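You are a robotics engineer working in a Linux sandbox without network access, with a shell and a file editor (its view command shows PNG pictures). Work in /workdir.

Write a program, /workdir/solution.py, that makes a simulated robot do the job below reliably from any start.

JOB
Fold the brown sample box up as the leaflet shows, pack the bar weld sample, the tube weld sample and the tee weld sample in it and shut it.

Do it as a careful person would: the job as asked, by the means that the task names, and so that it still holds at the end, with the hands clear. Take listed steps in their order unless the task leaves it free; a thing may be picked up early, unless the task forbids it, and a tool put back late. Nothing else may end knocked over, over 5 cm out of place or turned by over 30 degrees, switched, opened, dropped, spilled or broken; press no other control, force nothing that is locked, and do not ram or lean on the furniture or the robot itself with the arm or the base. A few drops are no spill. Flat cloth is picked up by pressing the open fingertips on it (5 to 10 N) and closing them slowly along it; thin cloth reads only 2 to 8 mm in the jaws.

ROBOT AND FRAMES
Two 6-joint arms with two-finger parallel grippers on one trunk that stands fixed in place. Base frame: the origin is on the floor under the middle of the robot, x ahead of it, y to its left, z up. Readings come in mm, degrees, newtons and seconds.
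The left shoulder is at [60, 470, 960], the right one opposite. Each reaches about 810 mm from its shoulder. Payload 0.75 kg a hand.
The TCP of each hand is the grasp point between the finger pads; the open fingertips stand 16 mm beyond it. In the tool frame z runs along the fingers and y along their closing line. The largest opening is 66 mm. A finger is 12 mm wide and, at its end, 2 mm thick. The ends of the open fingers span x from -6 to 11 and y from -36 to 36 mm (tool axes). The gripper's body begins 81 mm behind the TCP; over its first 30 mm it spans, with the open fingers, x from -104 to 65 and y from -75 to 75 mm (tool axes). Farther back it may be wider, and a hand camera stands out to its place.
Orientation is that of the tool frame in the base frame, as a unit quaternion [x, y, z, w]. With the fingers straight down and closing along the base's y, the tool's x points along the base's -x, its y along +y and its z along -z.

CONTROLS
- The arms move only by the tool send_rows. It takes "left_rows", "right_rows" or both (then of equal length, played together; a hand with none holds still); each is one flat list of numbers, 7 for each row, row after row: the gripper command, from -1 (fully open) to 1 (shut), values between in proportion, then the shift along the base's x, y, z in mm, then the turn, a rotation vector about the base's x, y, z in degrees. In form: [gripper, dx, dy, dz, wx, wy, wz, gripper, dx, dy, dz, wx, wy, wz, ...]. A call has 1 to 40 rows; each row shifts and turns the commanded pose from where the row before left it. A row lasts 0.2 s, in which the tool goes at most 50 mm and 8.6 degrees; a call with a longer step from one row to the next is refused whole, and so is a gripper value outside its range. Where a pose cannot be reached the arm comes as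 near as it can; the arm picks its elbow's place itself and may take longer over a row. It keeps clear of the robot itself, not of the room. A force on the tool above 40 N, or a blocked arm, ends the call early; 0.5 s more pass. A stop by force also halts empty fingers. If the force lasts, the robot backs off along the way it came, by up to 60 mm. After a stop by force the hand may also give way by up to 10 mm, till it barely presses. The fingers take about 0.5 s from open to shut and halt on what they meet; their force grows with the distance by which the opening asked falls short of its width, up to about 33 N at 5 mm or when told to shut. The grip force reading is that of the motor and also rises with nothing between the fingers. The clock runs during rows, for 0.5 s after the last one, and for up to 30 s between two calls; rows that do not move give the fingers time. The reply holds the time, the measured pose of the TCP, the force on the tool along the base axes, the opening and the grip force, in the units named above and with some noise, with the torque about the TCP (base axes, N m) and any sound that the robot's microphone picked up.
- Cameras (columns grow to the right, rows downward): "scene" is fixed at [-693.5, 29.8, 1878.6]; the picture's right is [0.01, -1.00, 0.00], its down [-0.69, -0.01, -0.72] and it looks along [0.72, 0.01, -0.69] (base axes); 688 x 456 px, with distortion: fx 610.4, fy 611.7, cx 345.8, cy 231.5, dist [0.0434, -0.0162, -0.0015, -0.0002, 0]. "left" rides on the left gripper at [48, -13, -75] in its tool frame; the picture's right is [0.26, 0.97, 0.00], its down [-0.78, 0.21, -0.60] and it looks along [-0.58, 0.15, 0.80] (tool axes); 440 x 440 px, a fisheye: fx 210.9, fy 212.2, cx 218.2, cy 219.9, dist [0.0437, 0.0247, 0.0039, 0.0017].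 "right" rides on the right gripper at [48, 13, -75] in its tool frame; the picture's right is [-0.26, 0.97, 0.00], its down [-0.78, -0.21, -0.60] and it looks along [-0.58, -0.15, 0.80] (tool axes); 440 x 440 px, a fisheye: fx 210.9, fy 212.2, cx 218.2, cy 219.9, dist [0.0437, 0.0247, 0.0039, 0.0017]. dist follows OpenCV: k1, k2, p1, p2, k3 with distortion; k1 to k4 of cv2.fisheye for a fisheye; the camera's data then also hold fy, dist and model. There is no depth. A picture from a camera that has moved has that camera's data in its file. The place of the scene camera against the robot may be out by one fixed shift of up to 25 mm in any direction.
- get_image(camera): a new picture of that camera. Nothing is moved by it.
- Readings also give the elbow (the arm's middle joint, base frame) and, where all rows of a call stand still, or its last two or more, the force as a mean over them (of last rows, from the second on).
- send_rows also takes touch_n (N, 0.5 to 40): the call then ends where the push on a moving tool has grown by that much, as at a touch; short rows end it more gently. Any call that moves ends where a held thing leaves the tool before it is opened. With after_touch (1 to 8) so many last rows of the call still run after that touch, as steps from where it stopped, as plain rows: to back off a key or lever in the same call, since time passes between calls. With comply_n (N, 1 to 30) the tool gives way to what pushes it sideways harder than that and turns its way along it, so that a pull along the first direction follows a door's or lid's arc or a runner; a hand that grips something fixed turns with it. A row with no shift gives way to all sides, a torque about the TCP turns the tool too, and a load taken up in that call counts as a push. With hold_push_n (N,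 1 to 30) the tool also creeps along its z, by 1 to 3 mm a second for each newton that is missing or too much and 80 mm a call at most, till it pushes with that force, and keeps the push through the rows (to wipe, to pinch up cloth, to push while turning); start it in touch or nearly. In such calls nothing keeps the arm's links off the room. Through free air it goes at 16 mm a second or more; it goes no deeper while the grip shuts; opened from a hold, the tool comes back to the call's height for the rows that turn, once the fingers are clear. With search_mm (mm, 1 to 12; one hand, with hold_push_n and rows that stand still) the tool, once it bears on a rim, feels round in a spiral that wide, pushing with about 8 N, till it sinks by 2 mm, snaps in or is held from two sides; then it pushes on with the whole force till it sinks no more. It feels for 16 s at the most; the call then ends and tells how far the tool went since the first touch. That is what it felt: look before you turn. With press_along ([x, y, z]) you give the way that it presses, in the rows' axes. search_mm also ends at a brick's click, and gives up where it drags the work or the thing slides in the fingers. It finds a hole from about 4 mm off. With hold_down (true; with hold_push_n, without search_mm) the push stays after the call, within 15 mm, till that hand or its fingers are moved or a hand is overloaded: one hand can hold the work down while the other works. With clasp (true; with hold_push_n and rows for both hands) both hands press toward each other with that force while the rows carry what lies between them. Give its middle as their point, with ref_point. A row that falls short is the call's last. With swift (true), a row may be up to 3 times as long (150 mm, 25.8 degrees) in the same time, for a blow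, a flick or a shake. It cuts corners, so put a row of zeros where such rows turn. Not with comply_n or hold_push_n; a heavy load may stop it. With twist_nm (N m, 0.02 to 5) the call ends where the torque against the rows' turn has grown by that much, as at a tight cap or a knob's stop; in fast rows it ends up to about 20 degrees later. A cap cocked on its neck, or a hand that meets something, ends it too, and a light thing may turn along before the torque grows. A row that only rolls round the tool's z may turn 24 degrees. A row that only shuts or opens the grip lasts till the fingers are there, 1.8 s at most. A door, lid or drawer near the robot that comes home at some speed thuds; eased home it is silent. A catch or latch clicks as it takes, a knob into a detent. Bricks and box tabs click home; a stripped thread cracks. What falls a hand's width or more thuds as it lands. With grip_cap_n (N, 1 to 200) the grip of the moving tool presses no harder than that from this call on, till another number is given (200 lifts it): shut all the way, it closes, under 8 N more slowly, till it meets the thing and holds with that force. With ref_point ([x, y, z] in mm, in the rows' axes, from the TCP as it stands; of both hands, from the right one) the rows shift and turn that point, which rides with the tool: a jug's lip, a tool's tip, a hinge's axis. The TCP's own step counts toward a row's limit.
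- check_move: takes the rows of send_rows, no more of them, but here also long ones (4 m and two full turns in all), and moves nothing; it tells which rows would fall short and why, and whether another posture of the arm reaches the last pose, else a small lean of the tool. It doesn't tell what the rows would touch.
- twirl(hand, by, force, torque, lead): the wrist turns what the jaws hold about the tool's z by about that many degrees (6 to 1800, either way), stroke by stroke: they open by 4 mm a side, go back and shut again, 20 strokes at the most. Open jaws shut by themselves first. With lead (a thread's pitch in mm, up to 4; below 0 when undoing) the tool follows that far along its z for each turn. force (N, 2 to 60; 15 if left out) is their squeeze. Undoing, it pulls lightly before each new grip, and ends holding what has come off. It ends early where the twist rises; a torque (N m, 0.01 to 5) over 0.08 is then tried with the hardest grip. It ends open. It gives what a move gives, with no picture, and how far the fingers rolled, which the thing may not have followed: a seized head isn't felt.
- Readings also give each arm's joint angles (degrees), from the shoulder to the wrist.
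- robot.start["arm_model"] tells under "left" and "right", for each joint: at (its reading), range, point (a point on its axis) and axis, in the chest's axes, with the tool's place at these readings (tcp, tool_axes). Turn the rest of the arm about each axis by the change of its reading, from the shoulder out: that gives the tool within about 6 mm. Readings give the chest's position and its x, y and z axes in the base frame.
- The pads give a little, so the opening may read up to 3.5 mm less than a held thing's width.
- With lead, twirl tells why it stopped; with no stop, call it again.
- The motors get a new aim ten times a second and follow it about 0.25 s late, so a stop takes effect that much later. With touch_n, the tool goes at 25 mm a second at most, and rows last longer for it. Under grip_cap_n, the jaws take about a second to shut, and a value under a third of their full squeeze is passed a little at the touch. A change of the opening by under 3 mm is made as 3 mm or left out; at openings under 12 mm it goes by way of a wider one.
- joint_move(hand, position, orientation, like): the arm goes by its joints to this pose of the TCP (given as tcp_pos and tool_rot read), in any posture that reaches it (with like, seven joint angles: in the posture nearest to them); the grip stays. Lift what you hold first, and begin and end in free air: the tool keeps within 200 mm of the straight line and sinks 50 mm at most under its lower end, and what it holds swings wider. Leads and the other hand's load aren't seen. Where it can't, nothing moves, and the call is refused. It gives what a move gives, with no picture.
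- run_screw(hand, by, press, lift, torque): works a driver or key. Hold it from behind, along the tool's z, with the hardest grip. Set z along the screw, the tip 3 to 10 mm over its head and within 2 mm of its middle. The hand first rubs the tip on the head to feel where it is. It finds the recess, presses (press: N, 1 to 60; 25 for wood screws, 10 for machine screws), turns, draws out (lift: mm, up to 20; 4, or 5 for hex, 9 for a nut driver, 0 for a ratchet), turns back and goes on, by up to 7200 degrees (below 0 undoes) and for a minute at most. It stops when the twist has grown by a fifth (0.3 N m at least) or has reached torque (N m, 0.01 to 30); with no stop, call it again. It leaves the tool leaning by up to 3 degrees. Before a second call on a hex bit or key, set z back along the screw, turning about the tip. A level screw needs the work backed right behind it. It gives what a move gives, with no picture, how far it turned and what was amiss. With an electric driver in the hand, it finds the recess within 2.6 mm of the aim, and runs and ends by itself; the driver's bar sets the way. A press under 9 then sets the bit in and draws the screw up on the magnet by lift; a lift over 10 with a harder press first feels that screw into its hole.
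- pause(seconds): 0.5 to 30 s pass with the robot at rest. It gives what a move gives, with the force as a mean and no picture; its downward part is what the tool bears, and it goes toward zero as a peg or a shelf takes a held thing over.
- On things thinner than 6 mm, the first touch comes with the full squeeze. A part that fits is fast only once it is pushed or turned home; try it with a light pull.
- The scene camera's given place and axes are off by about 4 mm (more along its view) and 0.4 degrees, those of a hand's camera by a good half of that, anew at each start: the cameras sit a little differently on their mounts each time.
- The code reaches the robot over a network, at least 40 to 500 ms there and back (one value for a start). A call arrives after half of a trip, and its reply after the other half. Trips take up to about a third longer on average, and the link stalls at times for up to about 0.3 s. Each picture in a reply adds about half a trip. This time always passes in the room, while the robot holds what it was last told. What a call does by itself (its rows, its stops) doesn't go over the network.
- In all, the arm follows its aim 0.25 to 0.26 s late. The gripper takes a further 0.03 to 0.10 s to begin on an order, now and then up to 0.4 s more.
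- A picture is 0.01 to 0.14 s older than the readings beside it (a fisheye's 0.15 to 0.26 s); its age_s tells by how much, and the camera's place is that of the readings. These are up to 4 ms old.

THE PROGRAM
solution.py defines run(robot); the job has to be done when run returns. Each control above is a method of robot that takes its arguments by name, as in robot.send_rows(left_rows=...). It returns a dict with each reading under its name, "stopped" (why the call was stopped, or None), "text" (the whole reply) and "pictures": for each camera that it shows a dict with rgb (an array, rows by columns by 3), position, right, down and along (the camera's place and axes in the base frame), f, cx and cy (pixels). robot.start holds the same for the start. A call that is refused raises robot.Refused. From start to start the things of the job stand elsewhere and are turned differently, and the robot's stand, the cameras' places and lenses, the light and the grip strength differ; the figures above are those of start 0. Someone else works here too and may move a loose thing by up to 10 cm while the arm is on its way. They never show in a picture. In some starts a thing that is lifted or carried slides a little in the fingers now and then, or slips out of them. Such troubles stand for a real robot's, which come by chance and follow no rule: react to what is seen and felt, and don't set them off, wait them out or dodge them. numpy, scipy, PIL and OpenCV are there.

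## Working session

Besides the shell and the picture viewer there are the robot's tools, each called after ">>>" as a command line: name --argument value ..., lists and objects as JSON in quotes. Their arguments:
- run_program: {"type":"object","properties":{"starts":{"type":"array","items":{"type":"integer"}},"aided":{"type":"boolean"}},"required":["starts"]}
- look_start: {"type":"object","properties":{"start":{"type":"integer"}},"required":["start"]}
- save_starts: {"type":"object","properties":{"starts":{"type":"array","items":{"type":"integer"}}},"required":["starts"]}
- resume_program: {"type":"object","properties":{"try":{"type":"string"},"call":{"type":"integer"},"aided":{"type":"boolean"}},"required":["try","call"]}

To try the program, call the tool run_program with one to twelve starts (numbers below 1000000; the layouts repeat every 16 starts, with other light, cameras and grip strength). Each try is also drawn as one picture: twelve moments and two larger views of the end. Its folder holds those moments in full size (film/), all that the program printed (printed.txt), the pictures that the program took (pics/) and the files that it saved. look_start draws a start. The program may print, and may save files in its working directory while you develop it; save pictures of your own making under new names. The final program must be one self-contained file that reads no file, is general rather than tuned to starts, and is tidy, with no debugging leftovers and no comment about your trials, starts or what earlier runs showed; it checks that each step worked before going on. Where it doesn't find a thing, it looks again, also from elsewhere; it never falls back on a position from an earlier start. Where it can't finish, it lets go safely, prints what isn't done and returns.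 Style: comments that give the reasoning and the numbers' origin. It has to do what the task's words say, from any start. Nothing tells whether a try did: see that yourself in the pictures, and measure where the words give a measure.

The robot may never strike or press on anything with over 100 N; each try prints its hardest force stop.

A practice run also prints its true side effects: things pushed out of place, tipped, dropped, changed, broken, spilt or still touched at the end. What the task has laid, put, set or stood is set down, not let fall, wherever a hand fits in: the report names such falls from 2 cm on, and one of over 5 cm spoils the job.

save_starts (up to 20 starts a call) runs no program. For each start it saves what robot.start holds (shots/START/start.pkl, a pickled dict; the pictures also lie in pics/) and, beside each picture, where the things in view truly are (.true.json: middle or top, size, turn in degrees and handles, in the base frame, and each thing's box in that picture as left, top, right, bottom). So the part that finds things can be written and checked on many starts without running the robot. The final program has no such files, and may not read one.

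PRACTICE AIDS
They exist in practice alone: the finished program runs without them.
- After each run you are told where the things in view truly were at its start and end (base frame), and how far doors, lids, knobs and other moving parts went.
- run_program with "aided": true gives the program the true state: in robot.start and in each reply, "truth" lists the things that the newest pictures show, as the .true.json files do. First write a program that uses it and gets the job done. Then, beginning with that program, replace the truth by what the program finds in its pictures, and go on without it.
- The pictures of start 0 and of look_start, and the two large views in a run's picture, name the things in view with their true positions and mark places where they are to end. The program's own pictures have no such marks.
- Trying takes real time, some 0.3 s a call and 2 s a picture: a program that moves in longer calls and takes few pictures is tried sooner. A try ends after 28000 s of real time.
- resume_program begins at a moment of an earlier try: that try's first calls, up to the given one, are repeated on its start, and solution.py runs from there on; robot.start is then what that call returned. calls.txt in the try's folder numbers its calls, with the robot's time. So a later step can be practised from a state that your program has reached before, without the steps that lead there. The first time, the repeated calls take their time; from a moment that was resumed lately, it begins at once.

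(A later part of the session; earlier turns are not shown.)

```bash
cd /workdir && ls && ./o 051 | head -200
```

```text
__pycache__
an1.py
an2.py
an3.py
an4.py
build.sh
dev.py
dv.py
ed.py
exp.py
fake.py
fk.py
hue.py
kin.py
lib.py
maps
maps.py
mo.py
o
old
ops.py
pics
pv.py
runs
sb.py
sheet.py
shots
sol.py
solution.py
src
start0
stub.py
tv.py
tv2.py
tv3.py
v
== 051_start11
survey 36 @302,171,51 e-1,-3,-1 ls=0(-0) h739.5 -1.9,0.2,-0.2,2.6,-2.3,2.4 -1.3,0.3,-0.1,0.5,3.4,0.6 ['595,-102,-179,70,27', '395,-94,131,86,21', '477,-147,121,52,35'] ['bar596,-97,4', 'tub395,-86,-46', 'tee481,-150,-67']
[36] 86s ls#1
  move l 304,168,50 > 394,168,50
  41 stopped in row 6 (left hand): the force on the tool passed its limit at 40 N (th
! 41 To fold up the left side: stopped in row 6 (left hand): the force on the tool passed its limit at 40 N (the readings are from after the stop); the commanded pose is now the measured one; looking again.
  look 46 @353,168,52 e-2,-5,-1 ls=0(-0)
[46] 101s ls#2
  look 58 @362,152,46 e-1,-4,-1 ls=20(+4)
[58] 133s ls#3
  move l 364,148,45 > 439,148,45
  look 69 @437,156,48 e-3,-5,-1 ls=20(+2)
  look 84 @435,160,48 e-4,-5,-1 ls=86(+1)
[84] 186s rs#1
  move l 436,153,47 > 376,93,92
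  look 93 @396,96,86 e-6,-1,-1 rs=1(-1)
  look 106 @397,96,86 e-6,-1,-1 rs=26(-5)
[106] 230s rs#2
  look 119 @398,95,86 e-5,-1,-1 rs=86(+0)
[119] 265s lbe#1
  move l 398,90,85 > 383,90,100
  look 130 @400,103,89 e-4,-1,-1 lbe=-12(-1)
  move l 401,99,88 > 431,99,28
  look 139 @431,103,30 e-1,-5,-2 lbe=-12(-1)
  look 156 @431,102,29 e-3,-5,-1 lbe=86(+5)
[156] 348s rbe#1
  look 176 @430,101,30 e-3,-5,-2 rbe=86(+2)
[176] 388s lfe#1
  look 196 @430,101,30 e-3,-6,-2 lfe=86(-1)
[196] 430s rfe#1
  move l 430,94,28 > 325,274,13
  look 208 @321,279,15 e3,-4,-2 rfe=-10(-0)
  look 228 @319,274,14 e3,-3,-1 rfe=86(-1)
[228] 501s iw#1
  unexplained 241 (55,)
  unexplained 241 (150,)
  unexplained 244 (55,)
  unexplained 244 (150,)
  unexplained 246 (55,)
  unexplained 246 (150,)
  unexplained 248 (55,)
  unexplained 248 (150,)
  unexplained 250 (55,)
  unexplained 250 (150,)
  unexplained 252 (55,)
  unexplained 252 (150,)
! 252 Stopped: the box is not to be recognised. Not done: fold up the inner wall; fold up the front wall; roll the inner wall over and latch it; fold up the left wing; fold up the right wing; fold up the flap; fold up the back wall; pack the three weld samples; shut the lid.
end 253 576s cpu19 fw=-0 rfe=84 wt=1 rs=86 iw=24 lfe=84 bw=-2 ls=86 rbe=85 lbe=85 lid=1 rw=0 lw=0 flap=0
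== 051_start2
survey 35 @468,6,-8 e-1,4,1 ls=0(-0) h737.2 1.0,0.2,0.1,-0.8,1.7,3.4 1.0,0.6,-0.3,-2.1,-0.8,-0.1 ['465,-239,152,70,34', '611,-246,-179,69,27', '633,-148,72,82,26'] ['bar605,-251,0', 'tub627,-157,-109', 'tee462,-240,-28']
[35] 82s ls#1
  move l 468,10,-7 > 483,220,-7
  look 44 @495,184,-5 e-4,4,1 ls=0(-0)
  look 57 @494,182,-5 e-4,4,0 ls=26(-0)
[57] 126s ls#2
  look 71 @498,182,-5 e-4,5,1 ls=86(+0)
[71] 163s rs#1
  move l 494,187,-4 > 434,217,48
  look 82 @440,214,48 e-0,6,0 rs=0(-1)
  look 94 @442,217,48 e-1,6,1 rs=25(-3)
[94] 216s rs#2
  look 108 @440,217,48 e1,6,1 rs=85(+0)
[108] 251s lbe#1
  move l 436,221,49 > 391,206,-19
  look 119 @394,202,-19 e-5,1,1 lbe=-10(-0)
  look 135 @391,196,-19 e-5,2,1 lbe=86(+2)
[135] 315s rbe#1
  look 153 @390,191,-19 e-6,2,1 rbe=86(-1)
[153] 352s lfe#1
  move l 385,194,-18 > 430,209,-11
  look 163 @433,205,-12 e-5,3,1 lfe=-10(+0)
  look 180 @430,197,-13 e-5,3,1 lfe=86(+2)
[180] 417s rfe#1
  move l 426,201,-12 > 351,246,-5
  look 192 @357,243,-5 e-5,1,0 rfe=-6(-0)
  look 211 @367,244,-12 e-6,1,0 rfe=78(-1)
[211] 484s iw#1
  look 226 @369,257,-15 e-6,1,1 iw=24(-3)
[226] 517s iw#2
  look 241 @361,262,-14 e-6,1,1 iw=87(-0)
[241] 551s fw#1
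  look 254 @360,260,-14 e-5,1,1 fw=24(+2)
[254] 584s fw#2
  look 267 @358,258,-14 e-5,2,0 fw=44(-2)
[267] 614s Latch#1
  293 heard: click, click
  look 299 @362,257,-18 e-7,1,-0 fw=89(-7) wt=85(+9) iw=94(+0) rfe=90(-11)
[299] 681s lw#1
  unexplained 313 (55,)
  unexplained 313 (150,)
  unexplained 315 (55,)
  unexplained 315 (150,)
  unexplained 317 (55,)
  unexplained 317 (150,)
  unexplained 319 (55,)
  unexplained 319 (150,)
  unexplained 321 (55,)
  unexplained 321 (150,)
  unexplained 323 (55,)
  unexplained 323 (150,)
! 323 Stopped: the box is not to be recognised. Not done: fold up the left wing; fold up the right wing; fold up the flap; fold up the back wall; pack the three weld samples; shut the lid.
end 324 754s cpu27 lbe=85 ls=92 bw=3 lw=23 lfe=90 lid=-9 fw=89 wt=85 rbe=85 rs=89 iw=94 rfe=90 flap=1 rw=0
== 051_start4
survey 35 @380,250,71 e3,2,0 ls=0(-0) h741.7 0.3,-0.0,0.1,0.4,0.1,4.3 0.2,-0.6,0.0,0.8,-0.8,4.9 ['606,-148,176,67,33', '416,-116,116,70,26', '560,-0,121,86,22'] ['bar409,-130,116', 'tub552,-5,-60', 'tee602,-158,-4']
[35] 80s ls#1
  look 45 @379,249,71 e4,1,0 ls=0(-1)
[45] 107s ls#2
  look 55 @379,251,70 e4,2,1 ls=0(-1)
[55] 132s ls#3
  look 65 @378,250,70 e3,2,0 ls=0(-1)
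[65] 153s ls#4
  look 77 @377,255,69 e3,1,0 ls=0(-1)
[77] 181s ls#5
  look 87 @377,257,69 e3,1,-0 ls=0(-2)
[87] 206s ls#6
  look 99 @376,255,68 e3,1,0 ls=0(-2)
[99] 232s ls#7
  look 111 @377,258,68 e3,1,0 ls=0(-1)
[111] 260s ls#8
  look 121 @377,256,67 e2,1,1 ls=0(-2)
[121] 280s ls#9
  look 131 @376,254,67 e3,2,1 ls=0(-1)
[131] 306s ls#10
  look 143 @375,257,66 e2,2,1 ls=0(-1)
! 143 Stopped: it did not work in 10 tries. Not done: fold up the left side; fold up the right side; turn in the left back ear; turn in the right back ear; turn in the left front ear; turn in the right front ear; fold up the inner wall; fold up the front wall; roll the inner wall over and latch it; fold up the left wing; fold up the right wing; fold up the flap; fold up the back wall; pack the three weld samples; shut the lid.
end 144 338s cpu5 ls=0 bw=0 fw=0 lbe=1 lfe=0 wt=-0 rs=0 iw=-0 rbe=0 rfe=0 lid=-0 lw=0 rw=-0
== 051_start9
  unexplained 18 (40,)
  unexplained 32 (40,)
  unexplained 46 (40,)
! 46 Stopped: the flat box was not found. Not done: fold up the left side; fold up the right side; turn in the left back ear; turn in the right back ear; turn in the left front ear; turn in the right front ear; fold up the inner wall; fold up the front wall; roll the inner wall over and latch it; fold up the left wing; fold up the right wing; fold up the flap; fold up the back wall; pack the three weld samples; shut the lid.
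end 47 78s cpu2 ls=0 lfe=-0 lbe=0 fw=-0 wt=-0 bw=-0 iw=0 lw=0 rs=0 rfe=-0 lid=0 rbe=0 flap=0 rw=0
```

```bash
cd /workdir && wc -l src/* && cat src/7_steps*
```

```text
  141 src/1_geometry.py
  188 src/2_arm.py
  141 src/3_box.py
  295 src/4_vision.py
  165 src/5_bench.py
  167 src/6_planner.py
  650 src/7_steps.py
  274 src/8_job.py
 2021 total

# ------------------------------------------------------------- hands on card

FLOOR_X, FLOOR_Y = PANEL["floor"].outline[0]


def across(u, z, lean=0, gap=0, finger=0, push=(0, 0), opening=None):
    """A pose with the jaws across a crease: u inward from it, z up, the body leaning inward.

    (u, z) is the inner fingertip's place for finger 1, the outer one's for -1
    and else their middle, with the tips gap apart; opening is what the jaws
    are told, where that differs.
    """
    tool = tool_axes(vec(0, -sin(lean), -cos(lean)), vec(0, -cos(lean), sin(lean)))
    return Pose(vec(0, u, z) + tool[:, 1] * finger * gap / 2, tool,
                gap if opening is None else opening, vec(0, *push))


def backed(pose, distance):
    return lifted(pose, -pose.tool[:, 2] * distance)


def crease_frame(name, along=0):
    """Origin and heading of the frame of across() for a crease that lies on the bench."""
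    panel = PANEL[name]
    heading = atan2(panel.outward[0], -panel.outward[1])
    return panel.hinge * (1, 1, 0) + turn(Z, heading) @ X * along, heading


def on_panel(radius, angle, outside=0, hinge=(0, CARD / 2)):
    """(u, z) of a point on a panel folded up by an angle, or some mm outside it."""
    return hinge + radius * vec(-cos(angle), sin(angle)) - outside * vec(sin(angle), cos(angle))


class Hand:
    """An arm at work in the frame of a way."""

    def __init__(self, job, way):
        self.job, self.way, self.arm = job, way, job.arms[way.side]

    def world(self, pose, place=None):
        x, y, yaw = self.job.tracker.place() if place is None else place
        return moved(self.way.in_box(pose), vec(x, y, self.job.tracker.height()), turn(Z, yaw))

    def play(self, *poses, **options):
        self.arm.play(*map(self.world, poses), **options)

    def come(self, hover, pose, check=True):
        """Go to a pose by way of another, from which the box is looked at once more."""
        self.job.travel(self.arm, self.world(hover), rest=2 * check)
        if check:
            self.job.confirm(self.arm)
        self.play(pose, pace=18)
        self.arm.trim()

    def follow(self):
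        """The hand has taken the box along to where it now is; move the frame there too."""
        error = forward(self.arm.side, self.arm.joints())[0] - self.arm.aimed().tip
        self.job.tracker.mean[ORIGIN][:2] += error[:2]

    def grip(self, pose, what):
        self.play(pose._replace(gap=0), least=3)
        self.check_grip(what)

    def check_grip(self, what):
        # Card reads about 2 mm between the pads, empty jaws 0.
        if not 0.8 < self.arm.opening() < 7:
            raise Setback(f"the jaws did not get the {what}")

    def let_go(self, gap, distance):
        pose = self.arm.aimed()._replace(gap=gap, push=NO_FORCE)
        self.arm.play(pose, least=3, cap=FULL_GRIP)
        self.arm.play(backed(pose, distance))

    def hold_down(self, pose, force):
        self.come(lifted(pose, 70 * Z), lifted(pose, 8 * Z))
        self.play(pose._replace(push=-force * Z), least=3)


def wall_grip(angle, gap=26):
    return across(*on_panel(24, angle), angle - 90, gap)


def box_grips(angles):
    """Ways to move the box, and whether they can turn it: by a side wall once one stands."""
    walls = [name for name in ("left side", "right side") if angles[name] > 60]
    if walls:
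        return [way for name in walls for along in (-45, 0, 45)
                for way in ways([wall_grip(angles[name])], *crease_frame(name, along))], True
    return [way for y in (0, 205) for heading in (0, 90)
            for way in ways([across(0, CARD, gap=OPEN)], vec(0, y, 0), heading)], False


def carry(hand, path):
    pose = hand.way.keys[0]
    hand.come(backed(pose, 55), pose)
    hand.grip(pose, "side wall")
    hand.job.tracker.may_have_moved()
    hand.arm.play(*(hand.world(pose._replace(gap=0), place) for place in path), rest=1)
    hand.job.tracker.mean[PLACE] = path[-1]
    hand.let_go(20, 55)


def drag(hand, path):
    """Slide the flat blank under the open fingertips; pads hold on card better than the bench does."""
    pose, press = hand.way.keys[0], 12
    hand.come(lifted(pose, 80 * Z), lifted(pose, 4 * Z))
    hand.play(pose._replace(push=-press * Z), least=3)
    hand.job.tracker.may_have_moved()
    poses = [hand.world(pose, place) for place in path]
    tips = [hand.arm.aimed().tip] + [p.tip for p in poses]
    hand.arm.play(*(p._replace(push=press * (0.35 * unit(p.tip - before) - Z))
                    for p, before in zip(poses, tips)), rest=1)
    hand.job.tracker.mean[PLACE] = path[-1]
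    hand.arm.play(lifted(poses[-1], 3 * Z), least=2)
    hand.arm.play(lifted(poses[-1], 60 * Z))


# ---------------------------------------------------------------- the steps

def spring_back(peak):
    """The angle that a crease keeps after some seconds at a peak angle, as measured."""
    return 0.66 * peak - 8.4


class Step:
    """A part of the job.  The job calls act() and looks, until done() or out of patience."""

    patience = 4

    def __init__(self, job, title):
        self.job, self.title, self.tries = job, title, 0

    def angle(self, name):
        return self.job.tracker.angles()[name]


class Raise(Step):
    """Lift a panel that lies on the bench, with one hand.

    The inner fingertip pins the card just inside the crease, the outer one
    closes on the panel's edge, and the hand rolls about the inner tip.
    """

    patience = 10

    def __init__(self, job, name, span, goal):
        super().__init__(job, f"fold up the {name}")
        self.name, self.span, self.goal = name, span, goal
        self.level = -atan2(CARD, span + 12)  # the outer tip on the bench, the inner one on the card
        keys = [self.pin(4, lean, span + 4, up=up) for lean, up in ((-3, 90), (-3, 0), (25, 0), (48, 0))]
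        self.pinching = alone(way for along in (0, -25, 25) for way in ways(keys, *crease_frame(name, along)))

    @staticmethod
    def pin(u, lean, gap, opening=None, press=0, up=0):
        return across(u, CARD + up + 2 * max(0, sin(lean)), lean, gap, 1, (0, -press), opening)

    def pinch(self, top, least_gap=None):
        hand, = self.job.arrange(self.pinching)
        arm, start = hand.arm, self.angle(self.name)
        span = self.span * cos(start) + CARD * sin(start)
        wide = min(OPEN, span + 12)
        least_gap = least_gap or span - 14
        # A squeeze of about the press lets the inner tip slide till it lodges in the crease.
        squeeze, press = 14, 17

        def both_down(u, gap, opening=None, force=press, up=0):
            return across(u, CARD / 2 + up, self.level, gap, 0, (0, -force), opening)

        hand.come(both_down(-span / 2, wide, force=0, up=95), both_down(-span / 2, wide, force=0, up=5))
        self.job.tracker.expect(nudged=[panel.name for panel in PANELS if self.name in lineage(panel.name)])
        hand.play(both_down(-span / 2, wide), least=3)
        # The outer tip tends to stay put on the bench, so closing draws the hand outward.
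        middle = -span / 2 - 2.5
        hand.play(both_down(middle, wide, span - 8), least=4, cap=squeeze)
        hand.follow()
        pivot, closed, lean = middle + (arm.opening() + PAD_GIVE) / 2, arm.opening(), self.level

        def roll(last):
            gap = arm.opening() + PAD_GIVE
            hand.play(*(self.pin(pivot, lean + (last - lean) * t, gap, least_gap, press)
                        for t in steps((last - lean) / 5.5)))
            return last

        if start < 6 and closed < span - 5:
            self.level += 0.9  # the inner tip was not down on the card
        else:
            lean = roll(20)
            if start < 6 and arm.opening() < span - 9:
                self.level += -0.9 if closed > span + 1 else 0.5  # a tip has slipped: the outer one, or the inner
            else:
                lean = roll(top)
                self.job.tracker.expect({self.name: spring_back(min(90, start + top + 4))})
                self.job.link.wait(4)
        # The pinned tip keeps the box in place while the edge springs past the other one.
        free = self.pin(pivot, lean, min(OPEN, arm.opening() + 12), press=6)
        hand.play(free, least=3, cap=FULL_GRIP)
        hand.play(lifted(free, 8 * Z), lifted(free, 80 * Z))


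class Fold(Raise):
    """Fold a panel until it stays about upright: raise it, take it by its faces and overbend it."""

    DEPTH = 14     # of the grip; the rest of the panel must clear the jaws when bent over
    STEEPEST = 42  # lean at which the hand's body still clears the far wall

    def __init__(self, job, name, goal=80, peak=148, width=None):
        super().__init__(job, name, WIDTH[name], goal)
        self.width, self.peak, self.bends = width or WIDTH[name], peak, 0
        self.graspable = 17  # from this angle on the outer finger fits under the edge
        keys = [backed(self.entry(20), 45), self.entry(20), self.held(95), self.held(90 + self.STEEPEST)]
        self.bending = alone(way for along in (0, -25, 25) for way in ways(keys, *crease_frame(name, along)))

    def entry(self, angle):
        first = max(angle, 60)
        u, z = on_panel(-self.DEPTH, first, (angle - first) / 20, on_panel(self.width, angle))
        return across(u, max(z, 7.5), first - 90, 26)

    def held(self, angle):
        # Past the steepest lean the panel turns on between the jaws and pries them apart.
        askew = max(0, angle - 90 - self.STEEPEST)
        # Pressing down keeps the box from sliding away under the crease's spring.
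        return across(*on_panel(self.width - self.DEPTH, angle, -self.DEPTH * sin(askew) / 2), angle - 90 - askew,
                      push=(0, -np.interp(angle, (70, 110, 150), (0, 9, 11))))

    def done(self):
        return self.angle(self.name) >= self.goal - (8 if self.bends >= 3 else 0)

    def needs(self):
        return [self.pinching, self.bending][int(self.angle(self.name) >= self.graspable):]

    def act(self):
        if self.angle(self.name) < self.graspable:
            self.pinch(48)
        else:
            self.overbend(self.peak + 5 * bool(self.bends))

    def overbend(self, peak):
        hand, = self.job.arrange(self.bending)
        start, last = self.angle(self.name), 90 + self.STEEPEST
        entry, first = self.entry(start), max(start, 60)
        hand.come(backed(entry, 45), entry)
        self.job.tracker.expect({self.name: spring_back(peak) - 5},
                                nudged=[panel.name for panel in PANELS if panel.parent == self.name])
        self.graspable = min(start + 10, 55)  # should this grip miss, raise the panel further first
        hand.play(entry._replace(gap=0), least=3)
        hand.play(self.held(first), least=1 + (first - start) / 10)
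        hand.check_grip(self.name)
        self.bends += 1
        hand.play(*(self.held(first + (last - first) * t) for t in steps(10)))
        hand.play(*(self.held(last + (peak - last) * t) for t in steps(5)), cap=8)
        self.job.link.wait(5)
        hand.play(*(self.held(angle)._replace(push=NO_FORCE) for angle in np.linspace(peak, 88, 11)[1:]))
        hand.let_go(20, 45)


class RaiseFront(Raise):
    """Raise the front wall; bent past upright it would wedge the sides apart."""

    def __init__(self, job):
        super().__init__(job, "front wall", WIDTH["front wall"] + WIDTH["wall top"] + CARD / 2, 38)

    def done(self):
        return self.angle(self.name) >= self.goal

    def needs(self):
        return [self.pinching]

    def act(self):
        # With the jaws stopping at 19 mm, these leans bring the wall to 90 at most.
        self.pinch(48 if self.angle(self.name) < 30 else 30, least_gap=19)


class TurnEar(Step):
    """Turn an ear in by its top edge, while the other hand holds the box down."""

    PEAK = 148

    def __init__(self, job, side, end):
        self.wall, self.name = f"{side} side", f"{side} {end} ear"
        self.sign = vec(1 if side == "right" else -1, 1 if end == "back" else -1, 1)
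        self.corner = vec(FLOOR_X, abs(PANEL[self.name].hinge[1]), CARD / 2) * self.sign
        super().__init__(job, f"turn in the {self.name}")
        keys = [backed(self.pose(85, -10, 26), 50)] + [self.pose(85, angle) for angle in (-10, 40, 95, self.PEAK)]
        holds = [way for x, y, heading in ((-62, -162, 0), (62, -162, 0), (0, 245, 180))
                 for swing, lean in ((0, 0), (0, -42), (-55, -42), (55, -42))
                 for way in ways([across(0, CARD, lean)], vec(x, y, 0), heading + swing)]
        self.need = together(ways(keys), holds)

    def pose(self, wall, angle, gap=0):
        up, out = vec(self.sign[0] * cos(wall), 0, sin(wall)), Y * self.sign[1]
        swing = turn(up * self.sign.prod(), angle)
        return Pose(self.corner + 25 * up + swing @ out * 36, swing @ tool_axes(-up, np.cross(up, out)), gap)

    def done(self):
        return self.angle(self.name) >= 70

    def needs(self):
        return [self.need]

    def act(self):
        hand, holder = self.job.arrange(self.need)
        holder.hold_down(holder.way.keys[0], 20)
        wall, start = self.angle(self.wall), self.angle(self.name)
        entry = self.pose(wall, start, 30)
        hand.come(backed(entry, 50), entry)
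        self.job.tracker.expect({self.name: spring_back(self.PEAK) - 4})
        hand.grip(entry, self.name)
        hand.play(*(self.pose(wall, start + (self.PEAK - start) * t) for t in steps((self.PEAK - start) / 6)))
        self.job.link.wait(4)
        hand.play(*(self.pose(wall, angle) for angle in np.linspace(self.PEAK, 88, 11)[1:]))
        hand.let_go(16, 50)
        holder.play(lifted(holder.way.keys[0], 70 * Z))


class Latch(Step):
    """Roll the inner wall over the ears and press its tabs into the slots.

    The pusher stands the front wall up with its lower finger and lays the
    inner wall over with the upper one.  The other hand, which has held the box
    till then, pinches both walls together.  The narrow wall top folds last and
    only under some 30 N from above; then the tabs drop in as the pinch eases.
    """

    LEAN = -65  # lays the lower finger's sloping back level
    LATCHED = {"front wall": 89, "wall top": 86, "inner wall": 94}
    SPRUNG = {"front wall": 52, "wall top": 30, "inner wall": 87}
    HOLD = across(96, CARD, 24)
    OVER = across(13, 66, 0, 50)
    PINCH = across(6.5, 14.6, 6, push=(0, -4))

    def __init__(self, job):
        super().__init__(job, "roll the inner wall over and latch it")
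        pushing = [self.pushing(-3, 28, 29), self.top(53)]
        self.need = [option for sign in (1, -1) for option in together(
            ways([backed(self.pushing(*on_panel(28, 45, 9)), 50), *pushing], *crease_frame("front wall", -50 * sign)),
            ways([self.hold(sign), self.OVER, self.PINCH], *crease_frame("front wall", 62 * sign)))]

    def hold(self, sign):
        return lifted(self.HOLD, -42 * sign * X)

    def pushing(self, u, z, gap=OPEN, push=(0, 0)):
        return across(u, z, self.LEAN, gap, -1, push)

    @staticmethod
    def top(z, force=0):
        return across(22, z, -60, push=(force / 4, -force))

    def done(self):
        return self.angle("front wall") > 78 and self.angle("wall top") + self.angle("inner wall") > 160

    def needs(self):
        return [self.need]

    def act(self):
        pusher, pincher = self.job.arrange(self.need)
        hold, start = self.hold(np.sign(pincher.way.origin[0])), self.angle("front wall")
        pincher.hold_down(hold, 18)
        entry = self.pushing(*on_panel(28, start, 9))
        pusher.come(backed(entry, 50), entry, check=False)
        self.job.tracker.expect(self.LATCHED, self.SPRUNG, {name: self.angle(name) for name in self.SPRUNG},
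                                nudged=("left side", "right side"))
        pusher.play(*(self.pushing(*on_panel(27.5, angle, 4), push=(3, 0))
                      for angle in start + (90 - start) * steps(6)), rest=2)
        pusher.play(self.pushing(-3, 28, 29, (3, -2)), least=6)
        pusher.play(self.pushing(-3, 28, 29, (2, -14)), least=3, rest=2)

        pincher.play(lifted(hold, 70 * Z), self.OVER)
        pincher.arm.trim()
        pincher.play(across(13, 22, 0, 31), across(8, 16.5, 3, 21, push=(0, -6)), pace=4, least=5)
        pincher.play(self.PINCH, least=4)
        pusher.play(self.pushing(-3, 26, 29, (3, -14)), least=3, rest=4)
        if not 7 < pincher.arm.opening() < 17:
            raise Setback("the walls did not come together")

        clear = self.pushing(-6, 30, 44)
        pusher.play(clear, least=3)
        pusher.play(backed(clear, 30), backed(self.top(68), 45))
        pusher.play(self.top(66), pace=15)
        pusher.arm.trim(1.5)
        self.press_home(pusher, pincher)
        pusher.play(self.top(62), backed(self.top(75), 50))
        pincher.let_go(34, 65)

    def press_home(self, pusher, pincher):
        clicks = self.job.link.clicks
        pusher.play(self.top(56), least=2)
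        # A light pinch that is pushed down slides on the front wall and drags the inner one along.
        for squeeze, drag_down in ((8, 10), (12, 16), (15, 21)):
            pinch = self.PINCH._replace(push=-drag_down * Z)
            pincher.play(pinch, least=3, cap=squeeze)
            for force in (15, 25, 30, 33):
                if force > -pusher.arm.push[2] and pusher.arm.force() < 33:  # the robot stops at 40 N
                    pusher.play(self.top(53, force), least=3, firm=True, rest=1)
            self.job.link.wait(6)
            pincher.play(pinch._replace(gap=16), least=3, rest=2, cap=FULL_GRIP)
            if self.job.link.clicks > clicks:
                break


class BendBack(Step):
    """Crease the back wall by tipping the finished tray over it, the lid lying on the bench."""

    PEAK = 92

    def __init__(self, job):
        super().__init__(job, "fold up the back wall")
        swept = Shape(dict.fromkeys(HINGES, 0) | {"back wall": 20}).cloud()[FACE_POINTS[:, 1] > FLOOR_Y]
        self.need = alone(way for x in (-FLOOR_X, FLOOR_X) for way in ways(
            [backed(self.pose(0, 24), 60)] + [self.pose(angle) for angle in (0, 45, self.PEAK)],
            vec(x, FLOOR_Y, 0), cloud=swept))

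    @staticmethod
    def pose(angle, gap=0, press=0):
        # The hand starts leaning back by half the swing, and so ends leaning forward by as much.
        swing = turn(-X, angle)
        return Pose(CARD / 2 * Z + swing @ vec(0, -56.5, 18.5), swing @ turn(X, 42) @ tool_axes(-Z, X),
                    gap, -press * Z)

    def done(self):
        return self.angle("back wall") > 25

    def needs(self):
        return [self.need]

    def act(self):
        hand, = self.job.arrange(self.need)
        entry = self.pose(0, 24)
        hand.come(backed(entry, 60), entry)
        hand.grip(entry, "side wall")
        self.job.tracker.expect({"back wall": 38}, {"back wall": 10}, nudged=["lid"])
        hand.play(*(self.pose(self.PEAK * t, press=3) for t in steps(18)))
        self.job.link.wait(5)
        hand.play(*(self.pose(self.PEAK * (1 - t)) for t in steps(16)))
        hand.let_go(18, 60)


class Shut(Step):
    """Push the lid over from behind while the other hand holds the front wall.

    The outer finger does the pushing; near the end the inner one draws the flap
    in, so that it passes behind the front wall.  The wings follow their slope.
    """

    SHUT = {"back wall": 87, "lid": 92}
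    RADIUS = 125  # of the push on the lid: the open jaws then just span to the flap

    def __init__(self, job):
        super().__init__(job, "shut the lid")
        self.start = 38
        keys = [backed(self.pose(38, outside=12), 70)] + [self.pose(angle) for angle in (38, 75, 100, 135, 156)]
        keys.append(self.pose(180, lean=-10))
        self.need = [(pusher, holder) for sign in (1, -1)
                     for pusher in ways(keys, *crease_frame("back wall", -45 * sign))
                     for holder in ways([backed(self.holding(72), 45), self.holding(51)],
                                        *crease_frame("front wall", -55 * sign))
                     if pusher.side != holder.side]

    @staticmethod
    def holding(z, force=0):
        return across(14, z, -60, push=(0, -force))

    def pose(self, angle, gap=OPEN, lean=None, outside=CARD / 2, press=0):
        """The push on the lid when it is at an angle to the bench; the back wall rises first."""
        if lean is None:
            lean = np.interp(angle, (38, 75, 100, 135), (-35, -15, 0, 25))
        hinge = on_panel(WIDTH["back wall"], min(90, self.start + max(0, angle - self.lid_angle())))
        # A finger that leans over the lid meets its far edge before its tip does.
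        outside += max(0, (WIDTH["lid"] - self.RADIUS) * sin(90 + lean - angle))
        return across(*on_panel(self.RADIUS, angle, outside, hinge), lean, gap, -1, (0, -press))

    def lid_angle(self):
        return self.start + max(0, self.angle("lid"))

    def done(self):
        return self.angle("back wall") + self.angle("lid") > 174

    def needs(self):
        return [self.need]

    def act(self):
        hand, holder = self.job.arrange(self.need)
        self.start = self.angle("back wall")
        first = self.lid_angle()
        entry = self.pose(first, outside=12)
        swing = [self.pose(first + (142 - first) * t) for t in steps((142 - first) / 4.5) if first < 142]
        tuck = [self.pose(152), self.pose(156, 38), self.pose(162, 33), self.pose(168, 30),
                self.pose(170, 40, 12), self.pose(172, 60, 0)]
        press = self.pose(180, lean=-10, press=12)
        if swing:
            holder.come(backed(self.holding(72), 45), self.holding(64), check=False)
            holder.play(self.holding(51, 15), least=4, firm=True)
        hand.come(backed(entry, 70), entry, check=False)
        self.job.tracker.expect(self.SHUT, {"back wall": 88, "lid": 70}, {"back wall": 50, "lid": 30})
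        if swing:
            hand.play(*swing)
            holder.play(self.holding(57), backed(self.holding(72), 70))
            self.job.park(holder.arm)
        hand.play(*tuck[4 * (first > 160):], pace=4, least=4)
        hand.play(press, pace=3, rest=3)
        self.job.link.wait(4)
        hand.play(lifted(press, 10 * Z), lifted(press, 80 * Z), least=3)
        self.job.link.wait(8)  # a lid that is not held by its flap creeps open meanwhile


class Pack(Step):
    """Set the samples down side by side in the tray, their long sides along its sides."""

    COUNT = 3
    SLOTS = (0, -48, 48)  # leave a finger's room beside the widest sample, 36 mm
    TIP_HEIGHT = 7        # above the tee's flange, and well down the flat bar's side
    SPREAD = 54
    patience = 14

    def __init__(self, job):
        super().__init__(job, "pack the three weld samples")
        self.packed = []  # where they lie along the tray's x

    def done(self):
        return len(self.packed) >= self.COUNT

    def grasps(self, sample):
        """(cost, side, pitch, pose) of the grasps in reach, best first.

        The hand leans to reach farther: along the sample (pitch), a little across
        it, or askew; the closing jaws turn the sample into line.
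        """
        job = self.job
        trials = np.array(list(itertools.product(
            (0, 180), (0, -12, 12, -24, 24, -36, 36), (0, -10, 10, -20, 20), (0, -15, 15, -30, 30, -42, 42))))
        half, skew, roll, pitch = trials.T
        tools = turn(Z, sample.heading + half + skew) @ turn(X, roll) @ turn(Y, pitch) @ tool_axes(-Z, Y)
        heights = np.maximum(self.TIP_HEIGHT, 2 + abs(tools[:, 2, :2]) @ (6, self.SPREAD / 2))
        tips = np.c_[np.tile(sample.centre, (len(tools), 1)), job.tracker.height() + heights]
        balls = hand_balls(tips, tools, self.SPREAD)
        everything = job.bench.samples
        job.bench.set_samples([other for other in everything if other is not sample])
        room = np.minimum(job.bench.room(balls, HAND_RADII), cloud_room(balls, HAND_RADII, job.tracker.shape().cloud()))
        job.bench.set_samples(everything)
        found = []
        for side in SIDES:
            margin = joint_margin(inverse(side, tips, tools))
            cost = abs(trials) @ (0, 0.35, 0.5, 0.1) - np.minimum(margin, 20) - np.minimum(room, 5)
            found += [(cost[k], side, pitch[k], Pose(tips[k], tools[k], self.SPREAD))
                      for k in np.flatnonzero((margin > job.caution) & (room > -15))]
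        return sorted(found, key=lambda grasp: grasp[0])

    def settings(self, side, pitch):
        """Ways to set down a sample taken at a pitch; up to 15 degrees of that it can right itself."""
        cloud, found = Shape(self.job.tracker.angles() | Latch.LATCHED).cloud(), []
        free = sorted(self.SLOTS, key=lambda x: -min([abs(x - other) for other in self.packed] + [40]))
        for x, heading, less in itertools.product(free[:self.COUNT - len(self.packed)], (90, -90), (0, 15)):
            lean = np.sign(pitch) * max(0, abs(pitch) - less)
            pose = Pose(vec(0, 0, CARD + self.TIP_HEIGHT), turn(Y, lean) @ tool_axes(-Z, Y), 34)
            way = Way(side, 1, [pose, lifted(pose, 65 * Z)], x * X, heading)
            if abs(lean) <= 30 and cloud_room(way.balls, way.radii, cloud) > -8:
                found.append((way,))
        return found

    def choices(self, sample):
        """For each hand and pitch that will do, the best grasp and the options to set down."""
        best = {}
        for grasp in self.grasps(sample):
            best.setdefault(grasp[1:3], grasp)
        least = min((grasp[0] for grasp in best.values()), default=0)
        return [(grasp, self.settings(*key)) for key, grasp in best.items() if grasp[0] < least + 20]

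    def need(self, sample):
        return [option for _, options in self.choices(sample) for option in options]

    def needs(self):
        return [need for need in map(self.need, self.job.bench.samples) if need]

    def plan(self, sample):
        """The grasp and the way to set down that do best together, where the box now lies."""
        pairs = [(grasp[0] - min(margin, 20), grasp, option[0]) for grasp, options in self.choices(sample) if options
                 for margin, option in zip(self.job.margins(options), options) if margin >= self.job.caution - 3]
        if not pairs:
            raise Setback("no hand can bring the sample to the tray")
        _, (_, side, _, pose), way = min(pairs, key=lambda pair: pair[0])
        return self.job.arms[side], pose, way

    def nearest(self, samples, point, within):
        near = [sample for sample in samples if norm(sample.centre - point) < within]
        if not near:
            raise Setback("the sample is not where it was seen")
        return min(near, key=lambda sample: norm(sample.centre - point))

    def act(self):
        job = self.job
        if not self.needs():
            job.search(self.needs)
            self.count_in_tray()
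            return
        sample = max((s for s in job.bench.samples if self.need(s)), key=lambda s: job.margins(self.need(s)).max())
        job.arrange(self.need(sample), park=False)
        arm, pose, way = self.plan(self.nearest(job.bench.samples, sample.centre, 130))
        job.make_room(arm.side)
        # From 170 mm back the camera sees the whole sample past the fingertips.
        job.travel(arm, backed(pose, 170), rest=2)
        sample = self.nearest(job.bench.spot_samples(job.picture(arm)), pose.tip[:2], 20)
        picker, pose, way = self.plan(sample)
        if picker is arm:
            self.fetch(arm, pose, Hand(job, way))

    def fetch(self, arm, pose, hand):
        job = self.job
        job.travel(arm, backed(pose, 50))
        arm.play(backed(pose, 25))
        arm.trim(1.5)
        held = pose._replace(tip=np.r_[pose.tip[:2], job.tracker.height() + self.TIP_HEIGHT], gap=0)
        arm.play(pose, pace=12)
        arm.play(held, least=4)
        self.check_load(arm)
        job.bench.set_samples([s for s in job.bench.samples if norm(s.centre - pose.tip[:2]) > 20])
        setting, above = (key._replace(gap=0) for key in hand.way.keys)
        try:
            arm.play(lifted(held, 68 * Z))
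            self.check_load(arm)
            job.travel(arm, hand.world(above), lowest=60)
            self.check_load(arm)
            hand.play(lifted(setting, 14 * Z), pace=15)
            arm.trim(1.5)
        except Setback:
            if arm.opening() > 1.5:
                job.travel(arm, lifted(held, 68 * Z), lowest=60)
                self.set_down(arm, held)
            raise
        self.check_load(arm)
        self.set_down(arm, hand.world(setting))
        self.packed.append(hand.way.origin[0])
        job.tracker.may_have_moved()

    @staticmethod
    def check_load(arm):
        if arm.opening() < 1.5:  # the thinnest part, the tee's web, reads over 3
            raise Setback("the sample is not in the jaws")

    @staticmethod
    def set_down(arm, pose):
        arm.play(pose._replace(push=-2 * Z), pace=5, rest=1)
        free = pose._replace(gap=max(arm.opening() + 11, 16))
        arm.play(free, least=3)
        arm.play(lifted(free, 75 * Z))

    def count_in_tray(self):
        """Note samples that have come to lie in the tray otherwise than by being set there."""
        for x in self.job.samples_in_tray():
            if all(abs(x - other) > 18 for other in self.packed):
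                self.packed.append(x)
```

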